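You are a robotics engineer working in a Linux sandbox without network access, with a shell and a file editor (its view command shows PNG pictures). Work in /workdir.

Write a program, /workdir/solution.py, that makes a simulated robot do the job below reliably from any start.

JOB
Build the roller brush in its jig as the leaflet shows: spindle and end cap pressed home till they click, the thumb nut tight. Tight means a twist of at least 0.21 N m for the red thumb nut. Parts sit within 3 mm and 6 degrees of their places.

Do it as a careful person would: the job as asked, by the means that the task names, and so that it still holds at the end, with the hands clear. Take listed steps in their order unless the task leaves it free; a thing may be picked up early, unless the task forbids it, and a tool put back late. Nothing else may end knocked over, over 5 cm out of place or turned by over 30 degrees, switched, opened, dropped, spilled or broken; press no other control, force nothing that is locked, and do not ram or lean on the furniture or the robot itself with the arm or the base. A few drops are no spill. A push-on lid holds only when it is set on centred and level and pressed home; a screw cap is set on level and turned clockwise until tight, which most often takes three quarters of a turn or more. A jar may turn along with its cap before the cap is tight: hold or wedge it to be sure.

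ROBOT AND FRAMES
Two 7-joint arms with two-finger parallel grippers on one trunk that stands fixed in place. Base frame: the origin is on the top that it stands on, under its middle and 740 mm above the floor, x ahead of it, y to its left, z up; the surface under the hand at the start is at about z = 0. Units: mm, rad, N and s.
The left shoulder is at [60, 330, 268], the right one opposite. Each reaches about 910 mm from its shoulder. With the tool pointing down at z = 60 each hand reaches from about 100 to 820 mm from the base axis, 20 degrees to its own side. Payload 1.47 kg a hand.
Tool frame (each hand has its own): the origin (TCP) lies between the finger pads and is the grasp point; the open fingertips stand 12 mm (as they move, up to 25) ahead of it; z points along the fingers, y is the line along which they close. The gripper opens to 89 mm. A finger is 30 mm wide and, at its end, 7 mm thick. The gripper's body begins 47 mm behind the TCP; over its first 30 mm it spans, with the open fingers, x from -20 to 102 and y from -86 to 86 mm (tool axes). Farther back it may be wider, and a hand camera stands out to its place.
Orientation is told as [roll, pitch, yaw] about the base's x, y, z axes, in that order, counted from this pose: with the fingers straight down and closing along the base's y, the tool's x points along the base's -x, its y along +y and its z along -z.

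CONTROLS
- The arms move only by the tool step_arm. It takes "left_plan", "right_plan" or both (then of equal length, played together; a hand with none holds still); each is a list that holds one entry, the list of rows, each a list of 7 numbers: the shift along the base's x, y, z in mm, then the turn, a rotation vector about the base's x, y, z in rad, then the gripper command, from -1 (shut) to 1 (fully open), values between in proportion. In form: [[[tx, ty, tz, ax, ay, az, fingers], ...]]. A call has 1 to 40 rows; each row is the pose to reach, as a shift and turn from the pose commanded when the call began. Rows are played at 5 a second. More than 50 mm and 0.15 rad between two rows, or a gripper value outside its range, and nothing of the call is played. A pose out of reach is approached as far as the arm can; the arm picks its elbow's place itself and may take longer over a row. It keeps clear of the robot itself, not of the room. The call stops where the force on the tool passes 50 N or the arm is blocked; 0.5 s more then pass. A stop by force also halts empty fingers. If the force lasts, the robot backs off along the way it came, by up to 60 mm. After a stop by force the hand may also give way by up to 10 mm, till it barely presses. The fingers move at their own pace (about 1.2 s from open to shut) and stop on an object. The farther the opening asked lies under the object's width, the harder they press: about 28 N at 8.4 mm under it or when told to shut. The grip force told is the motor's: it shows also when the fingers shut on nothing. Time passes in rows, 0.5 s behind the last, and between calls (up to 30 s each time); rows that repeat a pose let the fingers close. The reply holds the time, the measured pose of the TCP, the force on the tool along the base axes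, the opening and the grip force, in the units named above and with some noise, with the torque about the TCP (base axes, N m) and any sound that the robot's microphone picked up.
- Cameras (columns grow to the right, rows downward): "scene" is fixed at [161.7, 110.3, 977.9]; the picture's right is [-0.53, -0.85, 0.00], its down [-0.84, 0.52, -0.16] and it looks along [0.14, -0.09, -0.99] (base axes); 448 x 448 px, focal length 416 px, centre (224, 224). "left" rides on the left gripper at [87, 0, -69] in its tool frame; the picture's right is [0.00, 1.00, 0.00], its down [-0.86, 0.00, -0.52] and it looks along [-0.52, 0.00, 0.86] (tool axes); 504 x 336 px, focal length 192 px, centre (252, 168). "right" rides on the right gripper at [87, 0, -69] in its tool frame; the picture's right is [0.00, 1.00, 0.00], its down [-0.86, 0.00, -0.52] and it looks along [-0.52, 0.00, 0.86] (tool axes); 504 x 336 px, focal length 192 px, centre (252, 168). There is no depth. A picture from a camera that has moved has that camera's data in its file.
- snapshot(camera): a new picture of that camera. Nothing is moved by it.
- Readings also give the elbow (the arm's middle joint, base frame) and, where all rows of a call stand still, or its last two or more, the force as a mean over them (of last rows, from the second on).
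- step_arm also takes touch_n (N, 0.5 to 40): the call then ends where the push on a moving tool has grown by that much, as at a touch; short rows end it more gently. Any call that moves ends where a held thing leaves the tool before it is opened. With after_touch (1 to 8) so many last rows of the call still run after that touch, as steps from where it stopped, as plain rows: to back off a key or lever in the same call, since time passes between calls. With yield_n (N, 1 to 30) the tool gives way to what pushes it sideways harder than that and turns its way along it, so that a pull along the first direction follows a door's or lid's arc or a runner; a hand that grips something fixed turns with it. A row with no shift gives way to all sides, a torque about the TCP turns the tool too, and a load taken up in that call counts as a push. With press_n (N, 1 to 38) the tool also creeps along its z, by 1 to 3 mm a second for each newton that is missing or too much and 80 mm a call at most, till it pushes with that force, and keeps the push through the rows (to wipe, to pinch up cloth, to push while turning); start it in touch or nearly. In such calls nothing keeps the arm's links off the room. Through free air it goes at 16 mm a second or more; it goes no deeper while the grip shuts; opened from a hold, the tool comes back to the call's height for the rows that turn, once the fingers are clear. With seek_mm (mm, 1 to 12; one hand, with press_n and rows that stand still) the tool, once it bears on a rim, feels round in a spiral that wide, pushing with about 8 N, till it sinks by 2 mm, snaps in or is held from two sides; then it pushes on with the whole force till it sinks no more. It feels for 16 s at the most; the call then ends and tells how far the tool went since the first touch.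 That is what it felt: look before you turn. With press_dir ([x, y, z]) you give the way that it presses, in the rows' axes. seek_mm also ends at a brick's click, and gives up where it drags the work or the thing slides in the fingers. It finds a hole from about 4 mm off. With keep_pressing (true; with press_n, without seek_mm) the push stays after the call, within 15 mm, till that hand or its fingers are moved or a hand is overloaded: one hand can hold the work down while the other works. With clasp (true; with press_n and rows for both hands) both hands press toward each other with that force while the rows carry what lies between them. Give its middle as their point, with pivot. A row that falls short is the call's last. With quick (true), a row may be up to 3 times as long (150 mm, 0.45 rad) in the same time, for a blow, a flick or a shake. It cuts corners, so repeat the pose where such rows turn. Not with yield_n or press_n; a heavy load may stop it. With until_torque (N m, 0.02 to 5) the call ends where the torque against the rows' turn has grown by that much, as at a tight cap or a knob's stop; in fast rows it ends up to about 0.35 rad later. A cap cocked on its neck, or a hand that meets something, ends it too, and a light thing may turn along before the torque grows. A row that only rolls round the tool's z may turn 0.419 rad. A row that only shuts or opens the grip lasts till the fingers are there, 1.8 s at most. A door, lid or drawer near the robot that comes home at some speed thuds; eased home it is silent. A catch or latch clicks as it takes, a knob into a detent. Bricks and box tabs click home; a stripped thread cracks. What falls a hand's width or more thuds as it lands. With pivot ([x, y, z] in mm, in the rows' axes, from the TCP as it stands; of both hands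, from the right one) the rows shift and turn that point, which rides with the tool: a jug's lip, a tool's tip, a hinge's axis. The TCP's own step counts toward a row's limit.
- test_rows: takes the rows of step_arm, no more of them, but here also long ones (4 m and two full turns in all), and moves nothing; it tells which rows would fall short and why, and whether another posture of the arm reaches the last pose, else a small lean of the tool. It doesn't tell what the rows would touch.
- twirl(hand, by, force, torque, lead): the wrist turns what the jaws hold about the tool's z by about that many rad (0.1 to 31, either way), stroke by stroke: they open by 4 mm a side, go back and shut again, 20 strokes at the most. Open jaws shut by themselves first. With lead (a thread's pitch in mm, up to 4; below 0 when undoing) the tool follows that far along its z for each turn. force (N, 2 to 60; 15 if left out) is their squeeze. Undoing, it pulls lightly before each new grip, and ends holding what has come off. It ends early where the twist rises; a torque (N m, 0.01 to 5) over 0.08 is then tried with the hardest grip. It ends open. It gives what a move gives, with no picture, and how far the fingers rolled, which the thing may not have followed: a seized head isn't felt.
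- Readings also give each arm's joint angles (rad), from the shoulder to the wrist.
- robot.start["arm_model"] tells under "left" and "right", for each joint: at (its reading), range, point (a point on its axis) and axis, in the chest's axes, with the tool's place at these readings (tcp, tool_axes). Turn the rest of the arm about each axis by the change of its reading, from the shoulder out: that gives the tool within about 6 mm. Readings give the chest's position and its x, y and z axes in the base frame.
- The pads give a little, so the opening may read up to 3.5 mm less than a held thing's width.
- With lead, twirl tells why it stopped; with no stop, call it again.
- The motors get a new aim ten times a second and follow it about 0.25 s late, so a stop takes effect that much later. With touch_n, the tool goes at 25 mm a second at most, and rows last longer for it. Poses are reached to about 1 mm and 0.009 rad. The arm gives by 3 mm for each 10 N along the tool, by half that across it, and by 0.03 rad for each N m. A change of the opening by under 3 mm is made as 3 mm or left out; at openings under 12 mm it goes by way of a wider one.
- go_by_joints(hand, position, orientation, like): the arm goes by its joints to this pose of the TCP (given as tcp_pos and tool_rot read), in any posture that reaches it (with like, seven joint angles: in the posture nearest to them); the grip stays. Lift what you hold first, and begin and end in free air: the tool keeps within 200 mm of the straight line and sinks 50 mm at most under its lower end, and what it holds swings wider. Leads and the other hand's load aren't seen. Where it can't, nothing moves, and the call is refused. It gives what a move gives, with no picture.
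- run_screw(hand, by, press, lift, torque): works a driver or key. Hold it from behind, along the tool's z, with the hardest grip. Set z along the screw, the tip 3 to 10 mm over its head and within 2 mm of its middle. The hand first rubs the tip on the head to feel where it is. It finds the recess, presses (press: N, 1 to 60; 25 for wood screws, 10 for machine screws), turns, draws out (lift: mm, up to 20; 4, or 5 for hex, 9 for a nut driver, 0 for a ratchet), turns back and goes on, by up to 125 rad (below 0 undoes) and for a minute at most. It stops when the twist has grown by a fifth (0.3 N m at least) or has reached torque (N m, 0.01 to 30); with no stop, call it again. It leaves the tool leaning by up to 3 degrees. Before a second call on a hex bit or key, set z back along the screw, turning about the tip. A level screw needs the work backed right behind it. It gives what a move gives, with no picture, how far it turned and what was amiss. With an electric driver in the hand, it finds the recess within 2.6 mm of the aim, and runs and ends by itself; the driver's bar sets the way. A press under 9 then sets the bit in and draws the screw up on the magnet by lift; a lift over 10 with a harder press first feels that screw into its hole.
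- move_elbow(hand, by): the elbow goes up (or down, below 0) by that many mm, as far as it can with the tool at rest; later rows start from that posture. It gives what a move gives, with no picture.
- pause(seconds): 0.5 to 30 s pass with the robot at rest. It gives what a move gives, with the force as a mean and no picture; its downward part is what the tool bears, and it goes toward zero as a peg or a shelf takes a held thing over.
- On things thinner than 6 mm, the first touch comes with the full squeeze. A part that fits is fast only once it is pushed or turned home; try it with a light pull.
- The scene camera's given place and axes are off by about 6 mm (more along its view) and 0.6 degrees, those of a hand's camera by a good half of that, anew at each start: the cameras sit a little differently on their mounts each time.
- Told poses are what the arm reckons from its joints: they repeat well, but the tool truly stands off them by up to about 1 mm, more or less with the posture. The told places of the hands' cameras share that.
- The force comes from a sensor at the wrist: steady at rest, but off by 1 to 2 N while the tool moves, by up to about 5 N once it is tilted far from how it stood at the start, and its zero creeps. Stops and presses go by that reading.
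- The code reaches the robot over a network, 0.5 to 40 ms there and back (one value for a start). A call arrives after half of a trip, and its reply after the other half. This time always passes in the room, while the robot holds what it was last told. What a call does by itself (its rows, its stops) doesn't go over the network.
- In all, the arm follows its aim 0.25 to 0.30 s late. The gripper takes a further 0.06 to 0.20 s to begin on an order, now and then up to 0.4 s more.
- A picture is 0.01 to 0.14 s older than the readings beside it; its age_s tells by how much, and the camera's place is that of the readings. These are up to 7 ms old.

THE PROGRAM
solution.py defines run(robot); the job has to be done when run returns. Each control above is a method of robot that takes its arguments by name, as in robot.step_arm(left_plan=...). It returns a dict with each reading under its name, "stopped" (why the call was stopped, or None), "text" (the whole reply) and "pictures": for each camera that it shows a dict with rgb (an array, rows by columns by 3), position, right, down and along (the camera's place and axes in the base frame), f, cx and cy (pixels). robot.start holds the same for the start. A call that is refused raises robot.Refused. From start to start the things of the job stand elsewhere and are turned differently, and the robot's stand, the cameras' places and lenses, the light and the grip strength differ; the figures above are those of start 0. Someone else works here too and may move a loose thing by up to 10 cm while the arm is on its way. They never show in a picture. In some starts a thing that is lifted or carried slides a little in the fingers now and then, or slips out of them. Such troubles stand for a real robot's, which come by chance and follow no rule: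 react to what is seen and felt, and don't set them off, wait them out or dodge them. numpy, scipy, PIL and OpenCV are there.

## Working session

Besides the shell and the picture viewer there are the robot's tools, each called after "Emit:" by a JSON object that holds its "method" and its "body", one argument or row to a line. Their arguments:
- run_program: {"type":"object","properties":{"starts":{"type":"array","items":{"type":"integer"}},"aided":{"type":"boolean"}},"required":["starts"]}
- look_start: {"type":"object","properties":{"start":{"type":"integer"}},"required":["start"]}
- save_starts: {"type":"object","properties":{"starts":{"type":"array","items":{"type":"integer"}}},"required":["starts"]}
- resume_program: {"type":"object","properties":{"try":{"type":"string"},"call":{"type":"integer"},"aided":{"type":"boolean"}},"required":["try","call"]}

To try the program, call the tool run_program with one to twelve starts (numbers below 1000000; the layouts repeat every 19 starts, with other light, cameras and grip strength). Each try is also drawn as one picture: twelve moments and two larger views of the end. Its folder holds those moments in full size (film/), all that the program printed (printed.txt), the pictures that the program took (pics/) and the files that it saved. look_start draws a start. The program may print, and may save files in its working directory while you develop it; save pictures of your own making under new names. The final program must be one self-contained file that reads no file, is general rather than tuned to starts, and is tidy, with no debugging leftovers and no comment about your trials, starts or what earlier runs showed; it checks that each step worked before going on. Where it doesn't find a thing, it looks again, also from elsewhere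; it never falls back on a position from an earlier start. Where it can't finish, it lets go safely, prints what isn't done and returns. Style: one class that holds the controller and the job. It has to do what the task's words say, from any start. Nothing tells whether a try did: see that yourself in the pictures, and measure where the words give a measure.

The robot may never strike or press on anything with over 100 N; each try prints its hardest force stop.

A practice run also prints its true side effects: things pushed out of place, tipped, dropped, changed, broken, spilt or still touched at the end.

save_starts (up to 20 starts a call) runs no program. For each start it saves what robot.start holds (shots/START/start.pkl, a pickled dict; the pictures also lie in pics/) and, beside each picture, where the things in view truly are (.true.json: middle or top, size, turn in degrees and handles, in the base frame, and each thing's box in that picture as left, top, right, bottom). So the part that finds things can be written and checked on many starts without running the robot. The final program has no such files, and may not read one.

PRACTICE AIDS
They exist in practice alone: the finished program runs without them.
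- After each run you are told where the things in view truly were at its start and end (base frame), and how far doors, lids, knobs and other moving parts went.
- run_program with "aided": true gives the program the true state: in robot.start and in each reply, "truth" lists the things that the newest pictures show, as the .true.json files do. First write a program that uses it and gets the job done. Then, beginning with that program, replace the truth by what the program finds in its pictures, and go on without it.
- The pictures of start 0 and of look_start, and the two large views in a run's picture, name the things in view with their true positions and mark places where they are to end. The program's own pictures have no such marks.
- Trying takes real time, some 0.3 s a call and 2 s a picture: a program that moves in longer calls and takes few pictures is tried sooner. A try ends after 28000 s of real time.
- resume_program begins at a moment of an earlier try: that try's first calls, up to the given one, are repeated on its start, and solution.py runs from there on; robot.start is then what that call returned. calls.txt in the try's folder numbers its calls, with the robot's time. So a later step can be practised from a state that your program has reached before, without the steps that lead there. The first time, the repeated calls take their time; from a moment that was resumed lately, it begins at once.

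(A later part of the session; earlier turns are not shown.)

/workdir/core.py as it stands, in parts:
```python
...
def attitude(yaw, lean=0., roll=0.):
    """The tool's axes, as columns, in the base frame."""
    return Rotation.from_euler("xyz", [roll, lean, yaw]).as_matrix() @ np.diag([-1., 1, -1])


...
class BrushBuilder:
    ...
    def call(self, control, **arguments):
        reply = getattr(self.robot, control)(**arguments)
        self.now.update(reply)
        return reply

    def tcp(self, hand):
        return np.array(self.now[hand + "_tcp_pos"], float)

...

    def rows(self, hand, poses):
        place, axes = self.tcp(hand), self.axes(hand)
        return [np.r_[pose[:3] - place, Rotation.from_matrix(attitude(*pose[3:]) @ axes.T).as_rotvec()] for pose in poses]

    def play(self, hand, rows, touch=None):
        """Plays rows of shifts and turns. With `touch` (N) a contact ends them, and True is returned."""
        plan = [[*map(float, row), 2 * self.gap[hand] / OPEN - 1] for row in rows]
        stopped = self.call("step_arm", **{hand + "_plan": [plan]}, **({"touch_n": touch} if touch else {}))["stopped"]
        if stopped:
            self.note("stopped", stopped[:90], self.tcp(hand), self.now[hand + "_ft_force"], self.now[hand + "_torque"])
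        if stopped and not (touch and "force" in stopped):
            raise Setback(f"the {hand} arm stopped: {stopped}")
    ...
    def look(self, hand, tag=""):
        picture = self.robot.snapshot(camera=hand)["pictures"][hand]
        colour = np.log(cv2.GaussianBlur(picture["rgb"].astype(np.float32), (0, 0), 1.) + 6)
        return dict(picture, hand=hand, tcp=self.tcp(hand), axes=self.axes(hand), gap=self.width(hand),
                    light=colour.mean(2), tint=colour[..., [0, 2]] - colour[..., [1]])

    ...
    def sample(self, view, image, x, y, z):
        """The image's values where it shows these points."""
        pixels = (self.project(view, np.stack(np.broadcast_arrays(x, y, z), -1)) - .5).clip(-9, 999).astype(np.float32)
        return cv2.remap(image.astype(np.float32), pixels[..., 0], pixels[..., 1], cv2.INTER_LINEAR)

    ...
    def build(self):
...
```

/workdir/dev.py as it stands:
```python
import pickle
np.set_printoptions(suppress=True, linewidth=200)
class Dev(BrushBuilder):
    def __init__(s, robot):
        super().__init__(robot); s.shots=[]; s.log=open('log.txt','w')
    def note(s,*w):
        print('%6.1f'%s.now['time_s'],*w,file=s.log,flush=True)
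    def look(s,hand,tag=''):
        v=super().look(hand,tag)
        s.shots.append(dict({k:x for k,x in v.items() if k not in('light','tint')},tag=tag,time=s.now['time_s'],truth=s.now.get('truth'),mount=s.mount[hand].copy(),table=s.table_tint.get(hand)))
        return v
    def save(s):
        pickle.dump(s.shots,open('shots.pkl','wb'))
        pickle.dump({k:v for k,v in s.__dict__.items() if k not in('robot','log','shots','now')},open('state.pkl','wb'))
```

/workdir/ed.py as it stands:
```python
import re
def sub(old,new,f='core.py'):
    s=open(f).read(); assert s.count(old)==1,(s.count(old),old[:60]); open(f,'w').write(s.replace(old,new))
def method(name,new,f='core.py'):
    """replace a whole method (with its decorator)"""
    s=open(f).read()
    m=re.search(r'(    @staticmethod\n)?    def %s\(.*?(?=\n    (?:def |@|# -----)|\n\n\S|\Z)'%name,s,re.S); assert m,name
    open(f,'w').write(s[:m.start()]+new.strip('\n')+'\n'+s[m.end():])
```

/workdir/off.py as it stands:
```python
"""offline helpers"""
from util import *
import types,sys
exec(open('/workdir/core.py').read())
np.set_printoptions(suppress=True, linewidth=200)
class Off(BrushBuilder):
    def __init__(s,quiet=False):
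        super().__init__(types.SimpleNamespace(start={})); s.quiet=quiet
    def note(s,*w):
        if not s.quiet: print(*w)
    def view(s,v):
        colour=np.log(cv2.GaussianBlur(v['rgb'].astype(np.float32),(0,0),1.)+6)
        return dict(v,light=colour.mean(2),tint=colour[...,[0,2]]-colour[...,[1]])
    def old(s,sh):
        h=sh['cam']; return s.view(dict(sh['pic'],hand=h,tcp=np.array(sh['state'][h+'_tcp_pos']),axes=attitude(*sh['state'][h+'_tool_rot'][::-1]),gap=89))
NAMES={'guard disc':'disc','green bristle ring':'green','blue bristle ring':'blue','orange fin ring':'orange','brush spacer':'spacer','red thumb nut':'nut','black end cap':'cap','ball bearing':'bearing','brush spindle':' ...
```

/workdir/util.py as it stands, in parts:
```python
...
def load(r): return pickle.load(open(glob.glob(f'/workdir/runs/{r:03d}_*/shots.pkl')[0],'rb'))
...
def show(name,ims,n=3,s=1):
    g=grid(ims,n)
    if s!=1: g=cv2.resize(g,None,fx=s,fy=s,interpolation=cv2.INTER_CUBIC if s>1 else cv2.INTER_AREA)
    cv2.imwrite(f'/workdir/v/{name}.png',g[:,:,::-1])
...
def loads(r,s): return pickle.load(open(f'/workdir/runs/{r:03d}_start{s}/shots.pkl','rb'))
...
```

```bash
cd /workdir && grep -v map runs/017_start7/log.txt | cut -c1-250; grep calib runs/017_start13/log.txt | cut -c1-260; python3 -c "
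from off import *
b=Off(); ims=[]
for s in (7,13):
    S=loads(17,s); st=pickle.load(open(f'runs/017_start{s}/state.pkl','rb')); b.mount=st['mount']
    for v in S:
        if v['tag']=='socket':
            c=st['socket'][v['hand']]; t=np.arange(-16,16,.2)
            ims.append(b.sample(v,v['rgb'],c[0]-t[:,None],c[1]-t,30).astype(np.uint8))
show('a',ims,8)"
```

```text
  40.0 test right [312.   112.   290.    -3.15   0.  ] right hand would fall short: row 4 (row 4: joint 7 at its end (1 is at the shoulder); short by 12.0 mm and 1.361 rad; another posture of the arm reaches the last pose)
  45.0 fit [309.68 110.69] off [-2.32 -1.31] r 5.57 yaw 29.1 score 1.07 res 0.059
  50.2 fit [310.7  108.75] off [ 1.03 -1.95] r 5.89 yaw 30.2 score 0.44 res 0.063
  51.7 fit [310.2  109.81] off [-0.79 -0.41] r 5.94 yaw 28.4 score 0.59 res 0.077
  53.1 fit [310.74 109.21] off [-0.22 -0.19] r 5.85 yaw 32.6 score 0.75 res 0.063
  54.6 fit [311.2  109.03] off [ 0.31 -0.16] r 5.76 yaw 29.7 score 1.04 res 0.070
  54.6 fit [311.1  109.26] off [-0.    0.01] r 5.60 yaw 29.3 score 1.08 res 0.051
  54.6 fit [311.15 109.23] off [ 0.05 -0.02] r 5.75 yaw 29.7 score 1.05 res 0.067
  54.6 calibrated right [311.096 109.252   0.515] [-1.3317  1.8618 -0.7831  0.005   0.0035 -0.0003] [ 0.   0.  -0.  -0.6 -0.2  0.5  0.   0.4  0.1 -0.3 -0.3  0.5 -0.2  0.6  0.4 -0.  -0. ]
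  67.4 fit [309.51 109.  ] off [-1.58 -0.26] r 6.07 yaw 31.0 score 0.99 res 0.090
  68.7 fit [309.43 109.49] off [-0.08  0.49] r 5.97 yaw 29.7 score 1.21 res 0.048
  70.3 fit [308.25 110.19] off [-0.76  0.27] r 5.95 yaw 32.7 score 1.03 res 0.092
  75.7 fit [309.05 109.98] off [-1.1   0.02] r 6.02 yaw 29.6 score 1.19 res 0.075
  81.0 fit [310.46 110.32] off [ 0.84 -0.18] r 6.01 yaw 26.6 score 0.89 res 0.126
  82.4 fit [309.77 110.43] off [ 0.01 -0.04] r 5.99 yaw 31.4 score 1.05 res 0.097
  83.8 fit [310.17 110.3 ] off [ 0.41 -0.16] r 6.02 yaw 29.1 score 1.09 res 0.099
  85.3 fit [309.61 110.24] off [-0.2  -0.17] r 5.96 yaw 30.1 score 1.20 res 0.053
  85.3 fit [309.68 110.51] off [-0.08  0.12] r 5.94 yaw 29.9 score 1.21 res 0.048
  85.3 fit [309.59 110.41] off [-0.17  0.01] r 6.02 yaw 29.8 score 1.20 res 0.070
  85.3 fit [309.65 110.32] off [-0.1  -0.07] r 5.97 yaw 30.1 score 1.19 res 0.056
  85.3 calibrated left [309.757 110.398   0.522] [-0.263  -0.8587 -0.2955  0.0022  0.0063 -0.0022] [-1.   1.1  1.  -0.2 -0.   0.5 -1.2 -0.3  0.2 -0.8  0.2 -0.3  0.1 -0.5  0.2  0.7 -0.1 -0.2 -0.1  0.3  0.8 -0.3 -0. ]
  48.2 calibrated right [310.519 -39.624   0.519] [-4.3044  1.0025  3.8776  0.0028  0.0033 -0.0035] [-0.   0.   1.8 -0.5 -0.7  0.6 -0.8  0.1  0.4 -0.2 -1.1  0.3  1.   0.4  0.4 -0.4  0.1]
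  76.6 calibrated left [310.621 -39.51   -0.52 ] [ 2.7688 -1.3207  4.0077 -0.0096  0.0036  0.0005] [-0.9  0.5  0.2  0.6 -0.  -0.9 -0.1 -2.5 -0.1  0.4  0.3  0.1  0.8  0.1 -0.2  0.1  0.7 -0.3  1.  -1.2  0.5  0.1  0.1]
```

View /workdir/v/a.png

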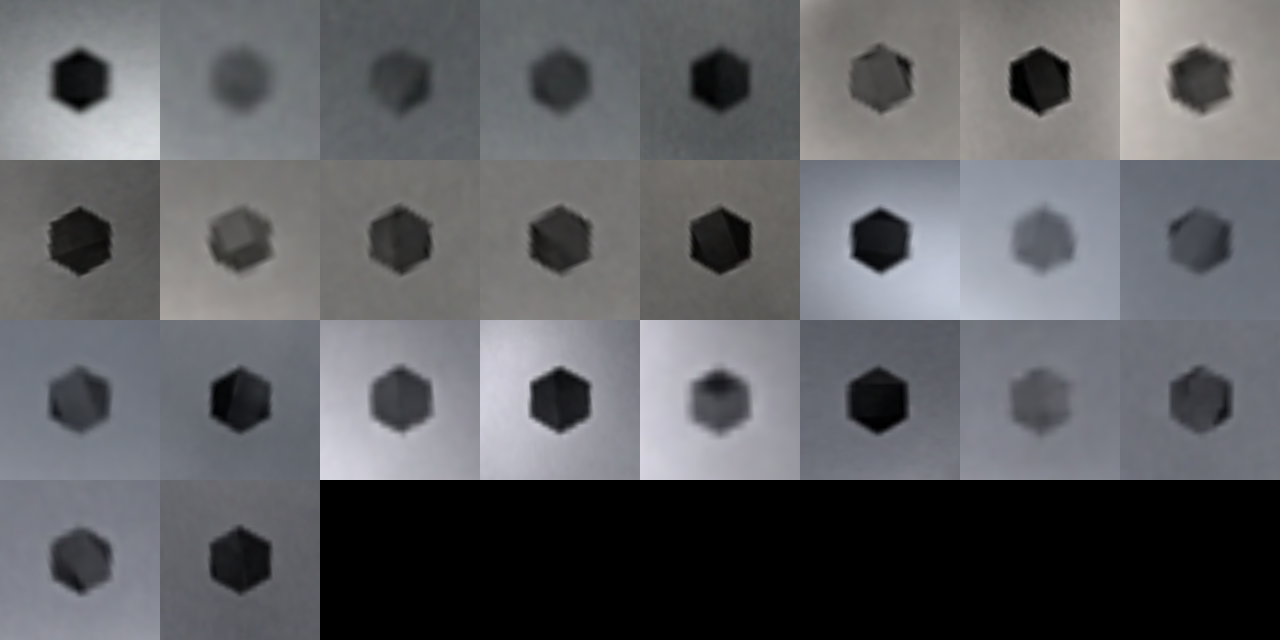

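```bash
cd /workdir && python3 - <<'EOF'
from ed import *
method('rows','''
    def rows(self, hand, poses):
        """The shifts and turns that lead from the present pose to these, a turn counted on past half a circle."""
        place, axes, rows, last = self.tcp(hand), self.axes(hand), [], np.array([0., 0, 0, 1])
        for pose in poses:
            quat = Rotation.from_matrix(attitude(*pose[3:]) @ axes.T).as_quat()
            last = quat if quat @ last > 0 else -quat
            sine = np.linalg.norm(last[:3]) + 1e-12
            rows.append(np.r_[pose[:3] - place, last[:3] / sine * 2 * math.atan2(sine, last[3])])
        return rows
''')
sub('''picture = self.robot.snapshot(camera=hand)["pictures"][hand]''','''picture = self.call("snapshot", camera=hand)["pictures"][hand]''')
EOF
cat > r2.py <<'EOF'
def run(robot):
    b=Dev(robot)
    try: b.build()
    except Setback as e: print('SETBACK',e)
    finally: b.save()
EOF
cat core.py dev.py r2.py > solution.py
```

```text
(no output)
```

Emit:
{"method": "run_program", "body": {
  "starts": [0,7,11],
  "aided": true
}}

```text
start 0: the program ran to its end; ended at 256 s after 210 calls; force stops 0; side effects: none; picture: runs/018_start0/film.png
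truly, at the start (base frame, mm): guard disc middle [509.0, 32.0, 4.0], turned -91.0 degrees; green bristle ring middle [210.0, -161.0, 10.0], turned 121.0 degrees; brush spacer middle [122.0, 50.0, 5.0], turned 31.0 degrees; blue bristle ring middle [432.0, -10.0, 10.0], turned 158.0 degrees; brush spacer middle [225.0, -298.0, 5.0], turned 105.0 degrees; orange fin ring middle [118.0, 208.0, 10.0], turned -170.0 degrees; brush spacer middle [267.0, 118.0, 5.0], turned -105.0 degrees; blue bristle ring middle [427.0, 127.0, 10.0], turned 174.0 degrees; brush spacer middle [510.0, -108.0, 5.0], turned -174.0 degrees; green bristle ring middle [320.0, 285.0, 10.0], turned 32.0 degrees; guard disc middle [274.0, 17.0, 4.0], turned 4.0 degrees; ball bearing middle [381.0, -149.0, 40.0], turned -103.0 degrees; brush spindle middle [367.0, -207.0, 112.0], turned -103.0 degrees; red thumb nut middle [270.0, -84.0, 6.0], turned 127.0 degrees; black end cap middle [131.0, -209.0, 10.0], turned 51.0 degrees; spindle block middle [373.0, -183.0, 21.0], turned -103.0 degrees
truly, at the end (base frame, mm): guard disc middle [509.0, 32.0, 4.0], turned -91.0 degrees; green bristle ring middle [360.0, 10.0, 53.0], turned 150.0 degrees; brush spacer middle [122.0, 50.0, 5.0], turned 31.0 degrees; blue bristle ring middle [360.0, 10.0, 83.0], turned 150.0 degrees; brush spacer middle [225.0, -298.0, 5.0], turned 105.0 degrees; orange fin ring middle [160.0, 190.0, 10.0], turned -175.0 degrees; brush spacer middle [360.0, 10.0, 68.0], turned -117.0 degrees; blue bristle ring middle [427.0, 127.0, 10.0], turned 174.0 degrees; brush spacer middle [360.0, 10.0, 98.0], turned -148.0 degrees; green bristle ring middle [320.0, 285.0, 10.0], turned 32.0 degrees; guard disc middle [360.0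, 10.0, 39.0], turned 7.0 degrees; red thumb nut middle [270.0, -84.0, 6.0], turned 127.0 degrees; black end cap middle [131.0, -209.0, 10.0], turned 51.0 degrees; spindle block middle [372.0, -183.0, 21.0], turned -104.0 degrees
SETBACK the right arm stopped: stopped in row 2 (right hand): the arm was blocked (forearm on something outside); the commanded pose is now the measured one

start 7: the program ran to its end; ended at 667 s after 387 calls; force stops 0; side effects: none; picture: runs/018_start7/film.png
truly, at the start (base frame, mm): guard disc middle [348.0, 385.0, 4.0], turned -115.0 degrees; green bristle ring middle [201.0, 36.0, 10.0], turned -105.0 degrees; brush spacer middle [164.0, 280.0, 5.0], turned -104.0 degrees; blue bristle ring middle [482.0, 445.0, 10.0], turned -55.0 degrees; brush spacer middle [417.0, -13.0, 5.0], turned 45.0 degrees; orange fin ring middle [392.0, 160.0, 10.0], turned -30.0 degrees; brush spacer middle [223.0, 151.0, 5.0], turned -68.0 degrees; blue bristle ring middle [256.0, 226.0, 10.0], turned 172.0 degrees; brush spacer middle [142.0, 193.0, 5.0], turned 145.0 degrees; green bristle ring middle [254.0, 309.0, 10.0], turned -109.0 degrees; guard disc middle [316.0, -10.0, 4.0], turned 116.0 degrees; ball bearing middle [409.0, -81.0, 40.0], turned -85.0 degrees; brush spindle middle [414.0, -141.0, 112.0], turned -85.0 degrees; black end cap middle [533.0, -158.0, 10.0], turned 54.0 degrees; roller brush leaflet middle [598.0, 114.0, 133.0], turned -88.0 degrees; dip tube middle [472.0, -250.0, 71.0], turned -90.0 degrees
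truly, at the end (base frame, mm): guard disc middle [310.0, 110.0, 187.0], turned -116.0 degrees; green bristle ring middle [310.0, 110.0, 53.0], turned -92.0 degrees; brush spacer middle [310.0, 110.0, 158.0], turned -112.0 degrees; blue bristle ring middle [310.0, 110.0, 143.0], turned -31.0 degrees; brush spacer middle [310.0, 110.0, 98.0], turned 43.0 degrees; orange fin ring middle [310.0, 110.0, 113.0], turned -32.0 degrees; brush spacer middle [309.0, 110.0, 68.0], turned -59.0 degrees; blue bristle ring middle [310.0, 110.0, 83.0], turned 149.0 degrees; brush spacer middle [310.0, 109.0, 128.0], turned 178.0 degrees; green bristle ring middle [310.0, 110.0, 173.0], turned -89.0 degrees; guard disc middle [310.0, 110.0, 39.0], turned 117.0 degrees; brush spindle middle [310.0, 110.0, 114.0], turned -90.0 degrees; red thumb nut middle [310.0, 110.0, 197.0], turned 112.0 degrees; black end cap middle [310.0, 110.0, 215.0], turned 53.0 degrees; blue bottle middle [290.0, -340.0, 61.0], turned -90.0 degrees; green bottle middle [370.0, -340.0, 61.0], turned -90.0 degrees

start 11: the program ran to its end; ended at 122 s after 88 calls; force stops 0; side effects: rb spindle is still touched; picture: runs/018_start11/film.png
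truly, at the start (base frame, mm): guard disc middle [400.0, 60.0, 4.0], turned 79.0 degrees; green bristle ring middle [324.0, 281.0, 10.0], turned 65.0 degrees; brush spacer middle [69.0, -241.0, 5.0], turned -147.0 degrees; blue bristle ring middle [23.0, 183.0, 10.0], turned 2.0 degrees; brush spacer middle [261.0, -142.0, 5.0], turned -36.0 degrees; orange fin ring middle [327.0, 423.0, 10.0], turned -7.0 degrees; brush spacer middle [434.0, -236.0, 5.0], turned -82.0 degrees; blue bristle ring middle [218.0, 109.0, 10.0], turned 123.0 degrees; brush spacer middle [116.0, 60.0, 5.0], turned -26.0 degrees; green bristle ring middle [359.0, 173.0, 10.0], turned 173.0 degrees; guard disc middle [327.0, -63.0, 4.0], turned -24.0 degrees; ball bearing middle [420.0, -105.0, 40.0], turned -90.0 degrees; brush spindle middle [420.0, -165.0, 112.0], turned -90.0 degrees; red thumb nut middle [206.0, -169.0, 6.0], turned -149.0 degrees; black end cap middle [321.0, -189.0, 10.0], turned -84.0 degrees; dip tube middle [415.0, -300.0, 71.0], turned -90.0 degrees
truly, at the end (base frame, mm): guard disc middle [400.0, 60.0, 4.0], turned 79.0 degrees; green bristle ring middle [324.0, 281.0, 10.0], turned 65.0 degrees; brush spacer middle [69.0, -241.0, 5.0], turned -147.0 degrees; blue bristle ring middle [23.0, 183.0, 10.0], turned 2.0 degrees; brush spacer middle [261.0, -142.0, 5.0], turned -36.0 degrees; orange fin ring middle [327.0, 423.0, 10.0], turned -7.0 degrees; blue bristle ring middle [218.0, 109.0, 10.0], turned 123.0 degrees; brush spacer middle [116.0, 60.0, 5.0], turned -26.0 degrees; green bristle ring middle [359.0, 173.0, 10.0], turned 173.0 degrees; guard disc middle [327.0, -63.0, 4.0], turned -24.0 degrees; ball bearing middle [420.0, -105.0, 40.0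], turned -90.0 degrees; brush spindle middle [311.0, 61.0, 115.0], turned -91.0 degrees; red thumb nut middle [206.0, -169.0, 6.0], turned -149.0 degrees; black end cap middle [321.0, -189.0, 10.0], turned -84.0 degrees; spindle block middle [420.0, -140.0, 21.0], turned -90.0 degrees; roller brush leaflet middle [604.0, 26.0, 133.0], turned -92.0 degrees
SETBACK the spindle didn't click
```

```bash
cd /workdir; echo == 0; grep -v -E "map|aim|spots" runs/018_start0/log.txt | tail -12 | cut -c1-260; echo == 11; sed -n '/calibrated right/p;/calibrated left/,$p' runs/018_start11/log.txt | grep -v map | cut -c1-230
```

```text
== 0
 240.6 test right [115.   207.5   30.4   -2.67   0.  ]  other arm; short by 72.0 mm and 0.541 rad; no clear posture reaches the last pose from here; it does with the tool turned by [0.227, 0.122, 0.0] rad about the base axes)
 240.6 test right [115.   207.5   30.4   -3.19   0.  ] other arm; short by 57.0 mm and 0.524 rad; no clear posture reaches the last pose from here; it does with the tool turned by [0.262, -0.017, 0.0] rad about the base axes)
 240.6 test right [115.   207.5   30.4   -2.32   0.  ]  other arm; short by 69.0 mm and 0.436 rad; no clear posture reaches the last pose from here; it does with the tool turned by [0.175, 0.192, 0.0] rad about the base axes)
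 240.6 test right [113.06 207.6   34.69  -0.05   0.45] right hand would fall short: row 3, 4, 5 (row 3: the arm would meet the other arm; short by 18.0 mm and 0.035 rad; another posture of the arm reaches the last pose)
 240.6 test right [115.72 209.18  34.25   1.17  -0.36] right hand would fall short: row 3, 4, 5 (row 3: the arm would meet the other arm; short by 48.0 mm and 0.209 rad; another posture of the arm reaches the last pose)
 240.6 test right [113.21 208.26  34.69  -0.4    0.45] right hand would fall short: row 3, 4, 5 (row 3: the arm would meet the other arm; short by 8.0 mm and 0.017 rad; another posture of the arm reaches the last pose)
 240.6 test right [115.44 209.4   34.69  -1.8    0.45] right hand would fall short: row 3, 4, 5 (row 3: the arm would meet the other arm; short by 11.0 mm and 0.052 rad; another posture of the arm reaches the last pose)
 240.6 plan orange right [120.61 207.2   34.37  -0.05   0.8 ] turn 1.5 room 18.4 cost 5.7
 244.1 fit [117.28 207.6 ] off [-0.22  0.1 ] r 6.12 yaw 9.5 score 1.18 res 0.115
 248.9 gripped orange 50.4 [-20.77   0.7   28.81] [123.3  206.7   35.    -0.05   0.8 ]
 248.9 aside [160. 180.   0.]
 256.5 stopped stopped in row 2 (right hand): the arm was blocked (forearm on something outside); the com [166.4 180.5  50.7] [-0.1, 0.3, 0.2] [0.01, -0.02, -0.01]
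== 11
  59.0 calibrated right [309.028  59.621   0.497] [ 1.0743 -3.0394 -3.3042 -0.0071 -0.0015  0.0186] [ 1.5 -1.1 -0.8 -0.3 -2.2  0.4  0.5  0.6 -0.2 -0.1 -0.2  0.6  1.  -0.3  0.3 -0.8 -0.8 -0.9 -0.2  2.3 -0. ]
  89.0 calibrated left [310.299  60.451   0.521] [-1.7835 -2.6728  1.6231  0.0015  0.0021  0.0029] [-0.1 -0.3 -1.5  0.8  0.3 -1.5  1.7 -2.1 -1.3  0.2  0.3  0.6  0.4  1.6 -0.2 -0.2 -0.4 -0.7  0.4  0.2  0.3  0.4  0. ]
 100.1 plan spindle right [ 420.   -169.    178.1    -1.05    0.  ] turn 1.5 room 41.1 cost -3.4
 102.9 fit [ 418.48 -164.9 ] off [-1.52  1.1 ] r 12.71 yaw 60.0 score 0.34 res 0.040
 106.4 fit [ 418.84 -164.96] off [ 0.35 -0.07] r 12.73 yaw 60.0 score 0.44 res 0.057
 108.1 gripped spindle 12.0 [ -0.19   0.2  172.6 ] [ 418.4  -164.6   178.6    -1.05   -0.  ]
 113.0 aim [0.44 1.25]
 114.0 aim [-1.62 -1.19]
 114.8 aim [ 0.78 -0.22]
 115.6 aim [-0.72  0.68]
 116.4 aim [0.48 0.08]
 119.2 stopped stopped in row 1 (right hand): the force on the tool changed by as much as was asked; the  [308.3  59.9 181.6] [0.3, -0.1, 0.7] [0.03, 0.05, 0.0]
 119.2 spindle foot 9.001440250518357
 120.8 press 20 {} [309.8  62.  181.2] None False
 122.3 press 30 {} [309.6  63.1 173.9] None False
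```

```bash
cd /workdir && grep -E "plan|aside|inspect|threaded|press|twirl|test|at |spindle foot" runs/018_start7/log.txt | cut -c1-330 | tail -62
```

```text
 206.4 inspect blue [ 0.48 -0.31  0.  ] 52.5
 211.3 threaded blue 151.4992113572915 151.09915155561453 [-0.1, 0.5, 0.1]
 213.7 plan spacer right [420.   -15.    26.9   -1.15   0.  ] turn 1.9 room 13.6 cost -3.7
 224.0 inspect spacer [-0.72  0.31  0.  ] 29.6
 228.5 threaded spacer 152.70035727281257 152.7000937367724 [0.0, 0.1, 0.2]
 236.2 plan orange left [397.5  157.5   30.4   -0.17   0.  ] turn 0.3 room 9.2 cost -2.2
 247.8 inspect orange [ 0.14  0.37 -0.  ] 51.2
 256.0 threaded orange 183.49933845561202 150.09967883655048 [-0.6, 0.0, -0.5]
 262.5 test right [147.5  195.    26.9    0.23   0.  ] e other arm; short by 172.0 mm and 0.0 rad; no clear posture reaches the last pose from here; it does with the tool turned by [-0.227, 0.14, 0.0] rad about the base axes)
 262.5 test right [147.5  195.    26.9   -0.12   0.  ] other arm; short by 32.0 mm and 0.035 rad; no clear posture reaches the last pose from here; it does with the tool turned by [-0.157, 0.209, 0.0] rad about the base axes)
 262.5 test right [147.5  195.    26.9    0.58   0.  ] e other arm; short by 5.0 mm and 0.017 rad; no clear posture reaches the last pose from here; it does with the tool turned by [-0.14, 0.227, 0.0] rad about the base axes)
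 262.5 test right [147.5  195.    26.9    0.93   0.  ] other arm; short by 18.0 mm and 0.035 rad; no clear posture reaches the last pose from here; it does with the tool turned by [-0.209, 0.157, 0.0] rad about the base axes)
 262.5 test right [147.5  195.    26.9   -1.69   0.  ] he other arm; short by 14.0 mm and 0.0 rad; no clear posture reaches the last pose from here; it does with the tool turned by [0.035, 0.262, 0.0] rad about the base axes)
 262.5 test right [147.5  195.    26.9   -0.47   0.  ] other arm; short by 41.0 mm and 0.035 rad; no clear posture reaches the last pose from here; it does with the tool turned by [-0.087, 0.244, 0.0] rad about the base axes)
 262.5 test right [147.5  195.    26.9   -2.04   0.  ]  other arm; short by 20.0 mm and 0.017 rad; no clear posture reaches the last pose from here; it does with the tool turned by [0.122, 0.227, 0.0] rad about the base axes)
 262.5 test right [147.5  195.    26.9   -2.39   0.  ] bot's body; short by 14.0 mm and 0.017 rad; no clear posture reaches the last pose from here; it does with the tool turned by [0.192, 0.175, 0.0] rad about the base axes)
 262.5 test right [147.5  195.    26.9   -2.73   0.  ]  robot's body; short by 4.0 mm and 0.0 rad; no clear posture reaches the last pose from here; it does with the tool turned by [0.244, 0.105, 0.0] rad about the base axes)
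 262.5 test right [147.5  195.    26.9   -3.08   0.  ] obot's body; short by 149.0 mm and 0.0 rad; no clear posture reaches the last pose from here; it does with the tool turned by [0.262, 0.017, 0.0] rad about the base axes)
 262.5 test right [147.5  195.    26.9   -3.43   0.  ] obot's body; short by 146.0 mm and 0.0 rad; no clear posture reaches the last pose from here; it does with the tool turned by [0.244, -0.07, 0.0] rad about the base axes)
 262.5 test right [147.5  195.    26.9   -3.78   0.  ] bot's body; short by 150.0 mm and 0.0 rad; no clear posture reaches the last pose from here; it does with the tool turned by [0.209, -0.157, 0.0] rad about the base axes)
 262.5 test right [147.5  195.    26.9   -4.13   0.  ] e other arm; short by 141.0 mm and 0.0 rad; no clear posture reaches the last pose from here; it does with the tool turned by [-0.14, 0.227, 0.0] rad about the base axes)
 262.5 test right [147.5  195.    26.9   -4.48   0.  ] e other arm; short by 147.0 mm and 0.0 rad; no clear posture reaches the last pose from here; it does with the tool turned by [-0.227, 0.14, 0.0] rad about the base axes)
 262.5 test right [148.42 195.22  30.59   0.23  -0.36] other arm; short by 35.0 mm and 0.052 rad; no clear posture reaches the last pose from here; it does with the tool turned by [0.122, 0.227, 0.07] rad about the base axes)
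 262.5 plan spacer left [147.33 195.93  30.59   1.75  -0.36] turn 2.7 room 38.7 cost 5.3
 271.5 aside [190.  30.   0.]
 280.6 plan spacer left [190.    30.    26.9   -0.34   0.  ] turn 0.8 room 13.8 cost -3.8
 293.6 inspect spacer [-6.34  3.55  0.05] 29.6
 301.9 threaded spacer 154.1008839187345 154.30099837239746 [-0.1, 0.5, -0.3]
 304.3 plan blue left [485.   445.    30.4    1.44   0.  ] turn 1.2 room 24.5 cost -4.0
 316.5 inspect blue [-0.   -0.19 -0.  ] 52.8
 324.8 threaded blue 150.09862231271083 150.49755105578356 [0.1, 0.2, -0.3]
 330.8 test right [162.5  280.    26.9    0.23   0.  ]  other arm; short by 138.0 mm and 0.0 rad; no clear posture reaches the last pose from here; it does with the tool turned by [-0.122, 0.506, 0.0] rad about the base axes)
 330.8 test right [162.5  280.    26.9   -3.61   0.  ]  other arm; short by 101.0 mm and 0.0 rad; no clear posture reaches the last pose from here; it does with the tool turned by [-0.087, 0.244, 0.0] rad about the base axes)
 330.8 plan spacer left [169.77 281.44  30.11   0.2    0.8 ] turn 0.6 room 12.2 cost 5.8
 338.9 aside [190.  30.   0.]
 348.6 plan spacer left [190.    30.    26.9   -0.34   0.  ] turn 0.8 room 13.8 cost -3.8
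 359.8 inspect spacer [-5.74  4.4  -0.02] 29.6
 368.1 threaded spacer 155.5048845875623 154.30388016628518 [-0.1, -0.1, -0.1]
 373.7 plan green right [255.  307.5  30.4   0.1   0. ] turn 1.2 room 21.7 cost 1.8
 389.6 inspect green [-0.59 -0.37 -0.  ] 52.8
 395.6 threaded green 163.29956594145466 164 [1.1, 1.1, 0.0]
 402.5 plan disc left [347.5  385.    24.1    1.36   0.  ] turn 1.2 room 89.0 cost -3.5
 413.2 inspect disc [0.32 0.87 0.  ] 52.5
 418.7 threaded disc 184.20018413068996 184 [0.9, -0.5, -0.1]
 425.2 plan nut right [82.43  2.53 31.12  0.    0.8 ] turn 1.5 room 6.6 cost 8.0
 434.4 aside [190.   0.   0.]
 442.8 plan nut right [190.     0.    27.92  -0.68   0.  ] turn 1.9 room 23.8 cost -3.7
 454.3 inspect nut [ 0.52 -0.28  0.  ] 28.1
 461.1 threaded nut 198.40102898957906 194 [0.0, -0.7, 1.5]
 527.8 twirl None [310.6 109.9 223. ] {'stopped': None, 'time_s': 527.8, 'fingers rolled': 19.722, 'strokes': 7}
 590.1 twirl None [310.5 109.7 220.5] {'stopped': None, 'time_s': 590.1, 'fingers rolled': 15.708, 'strokes': 6}
 615.6 twirl the twist at the wrist rose to the torque asked for [311.1 109.2 220.1] {'stopped': 'the twist at the wrist rose to the torque asked for', 'time_s': 615.6, 'fingers rolled': 2.286, 'strokes': 3}
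stopped: the twist at the wrist rose to the torque asked for
 618.2 plan bearing right [416.   -85.    61.99  -0.57   0.  ] turn 1.2 room 11.0 cost -3.7
 634.4 inspect bearing [-5.24 -4.64 -0.02] 21.6
 637.3 threaded bearing 203.10285928585992 201 [0.3, -0.3, 1.1]
 638.9 press 10 {} [311.3 109.9 228. ] None False
 638.9 bearing at 202.9029094835088
 641.5 plan cap right [ 535.   -162.5    32.76   -1.01    0.  ] turn 1.3 room 1.0 cost -0.3
 653.4 inspect cap [0.4  0.31 0.  ] 31.7
 659.8 threaded cap 205.2013263923189 203 [1.7, 4.4, -6.7]
 659.8 cap at 205.2013263923189
```

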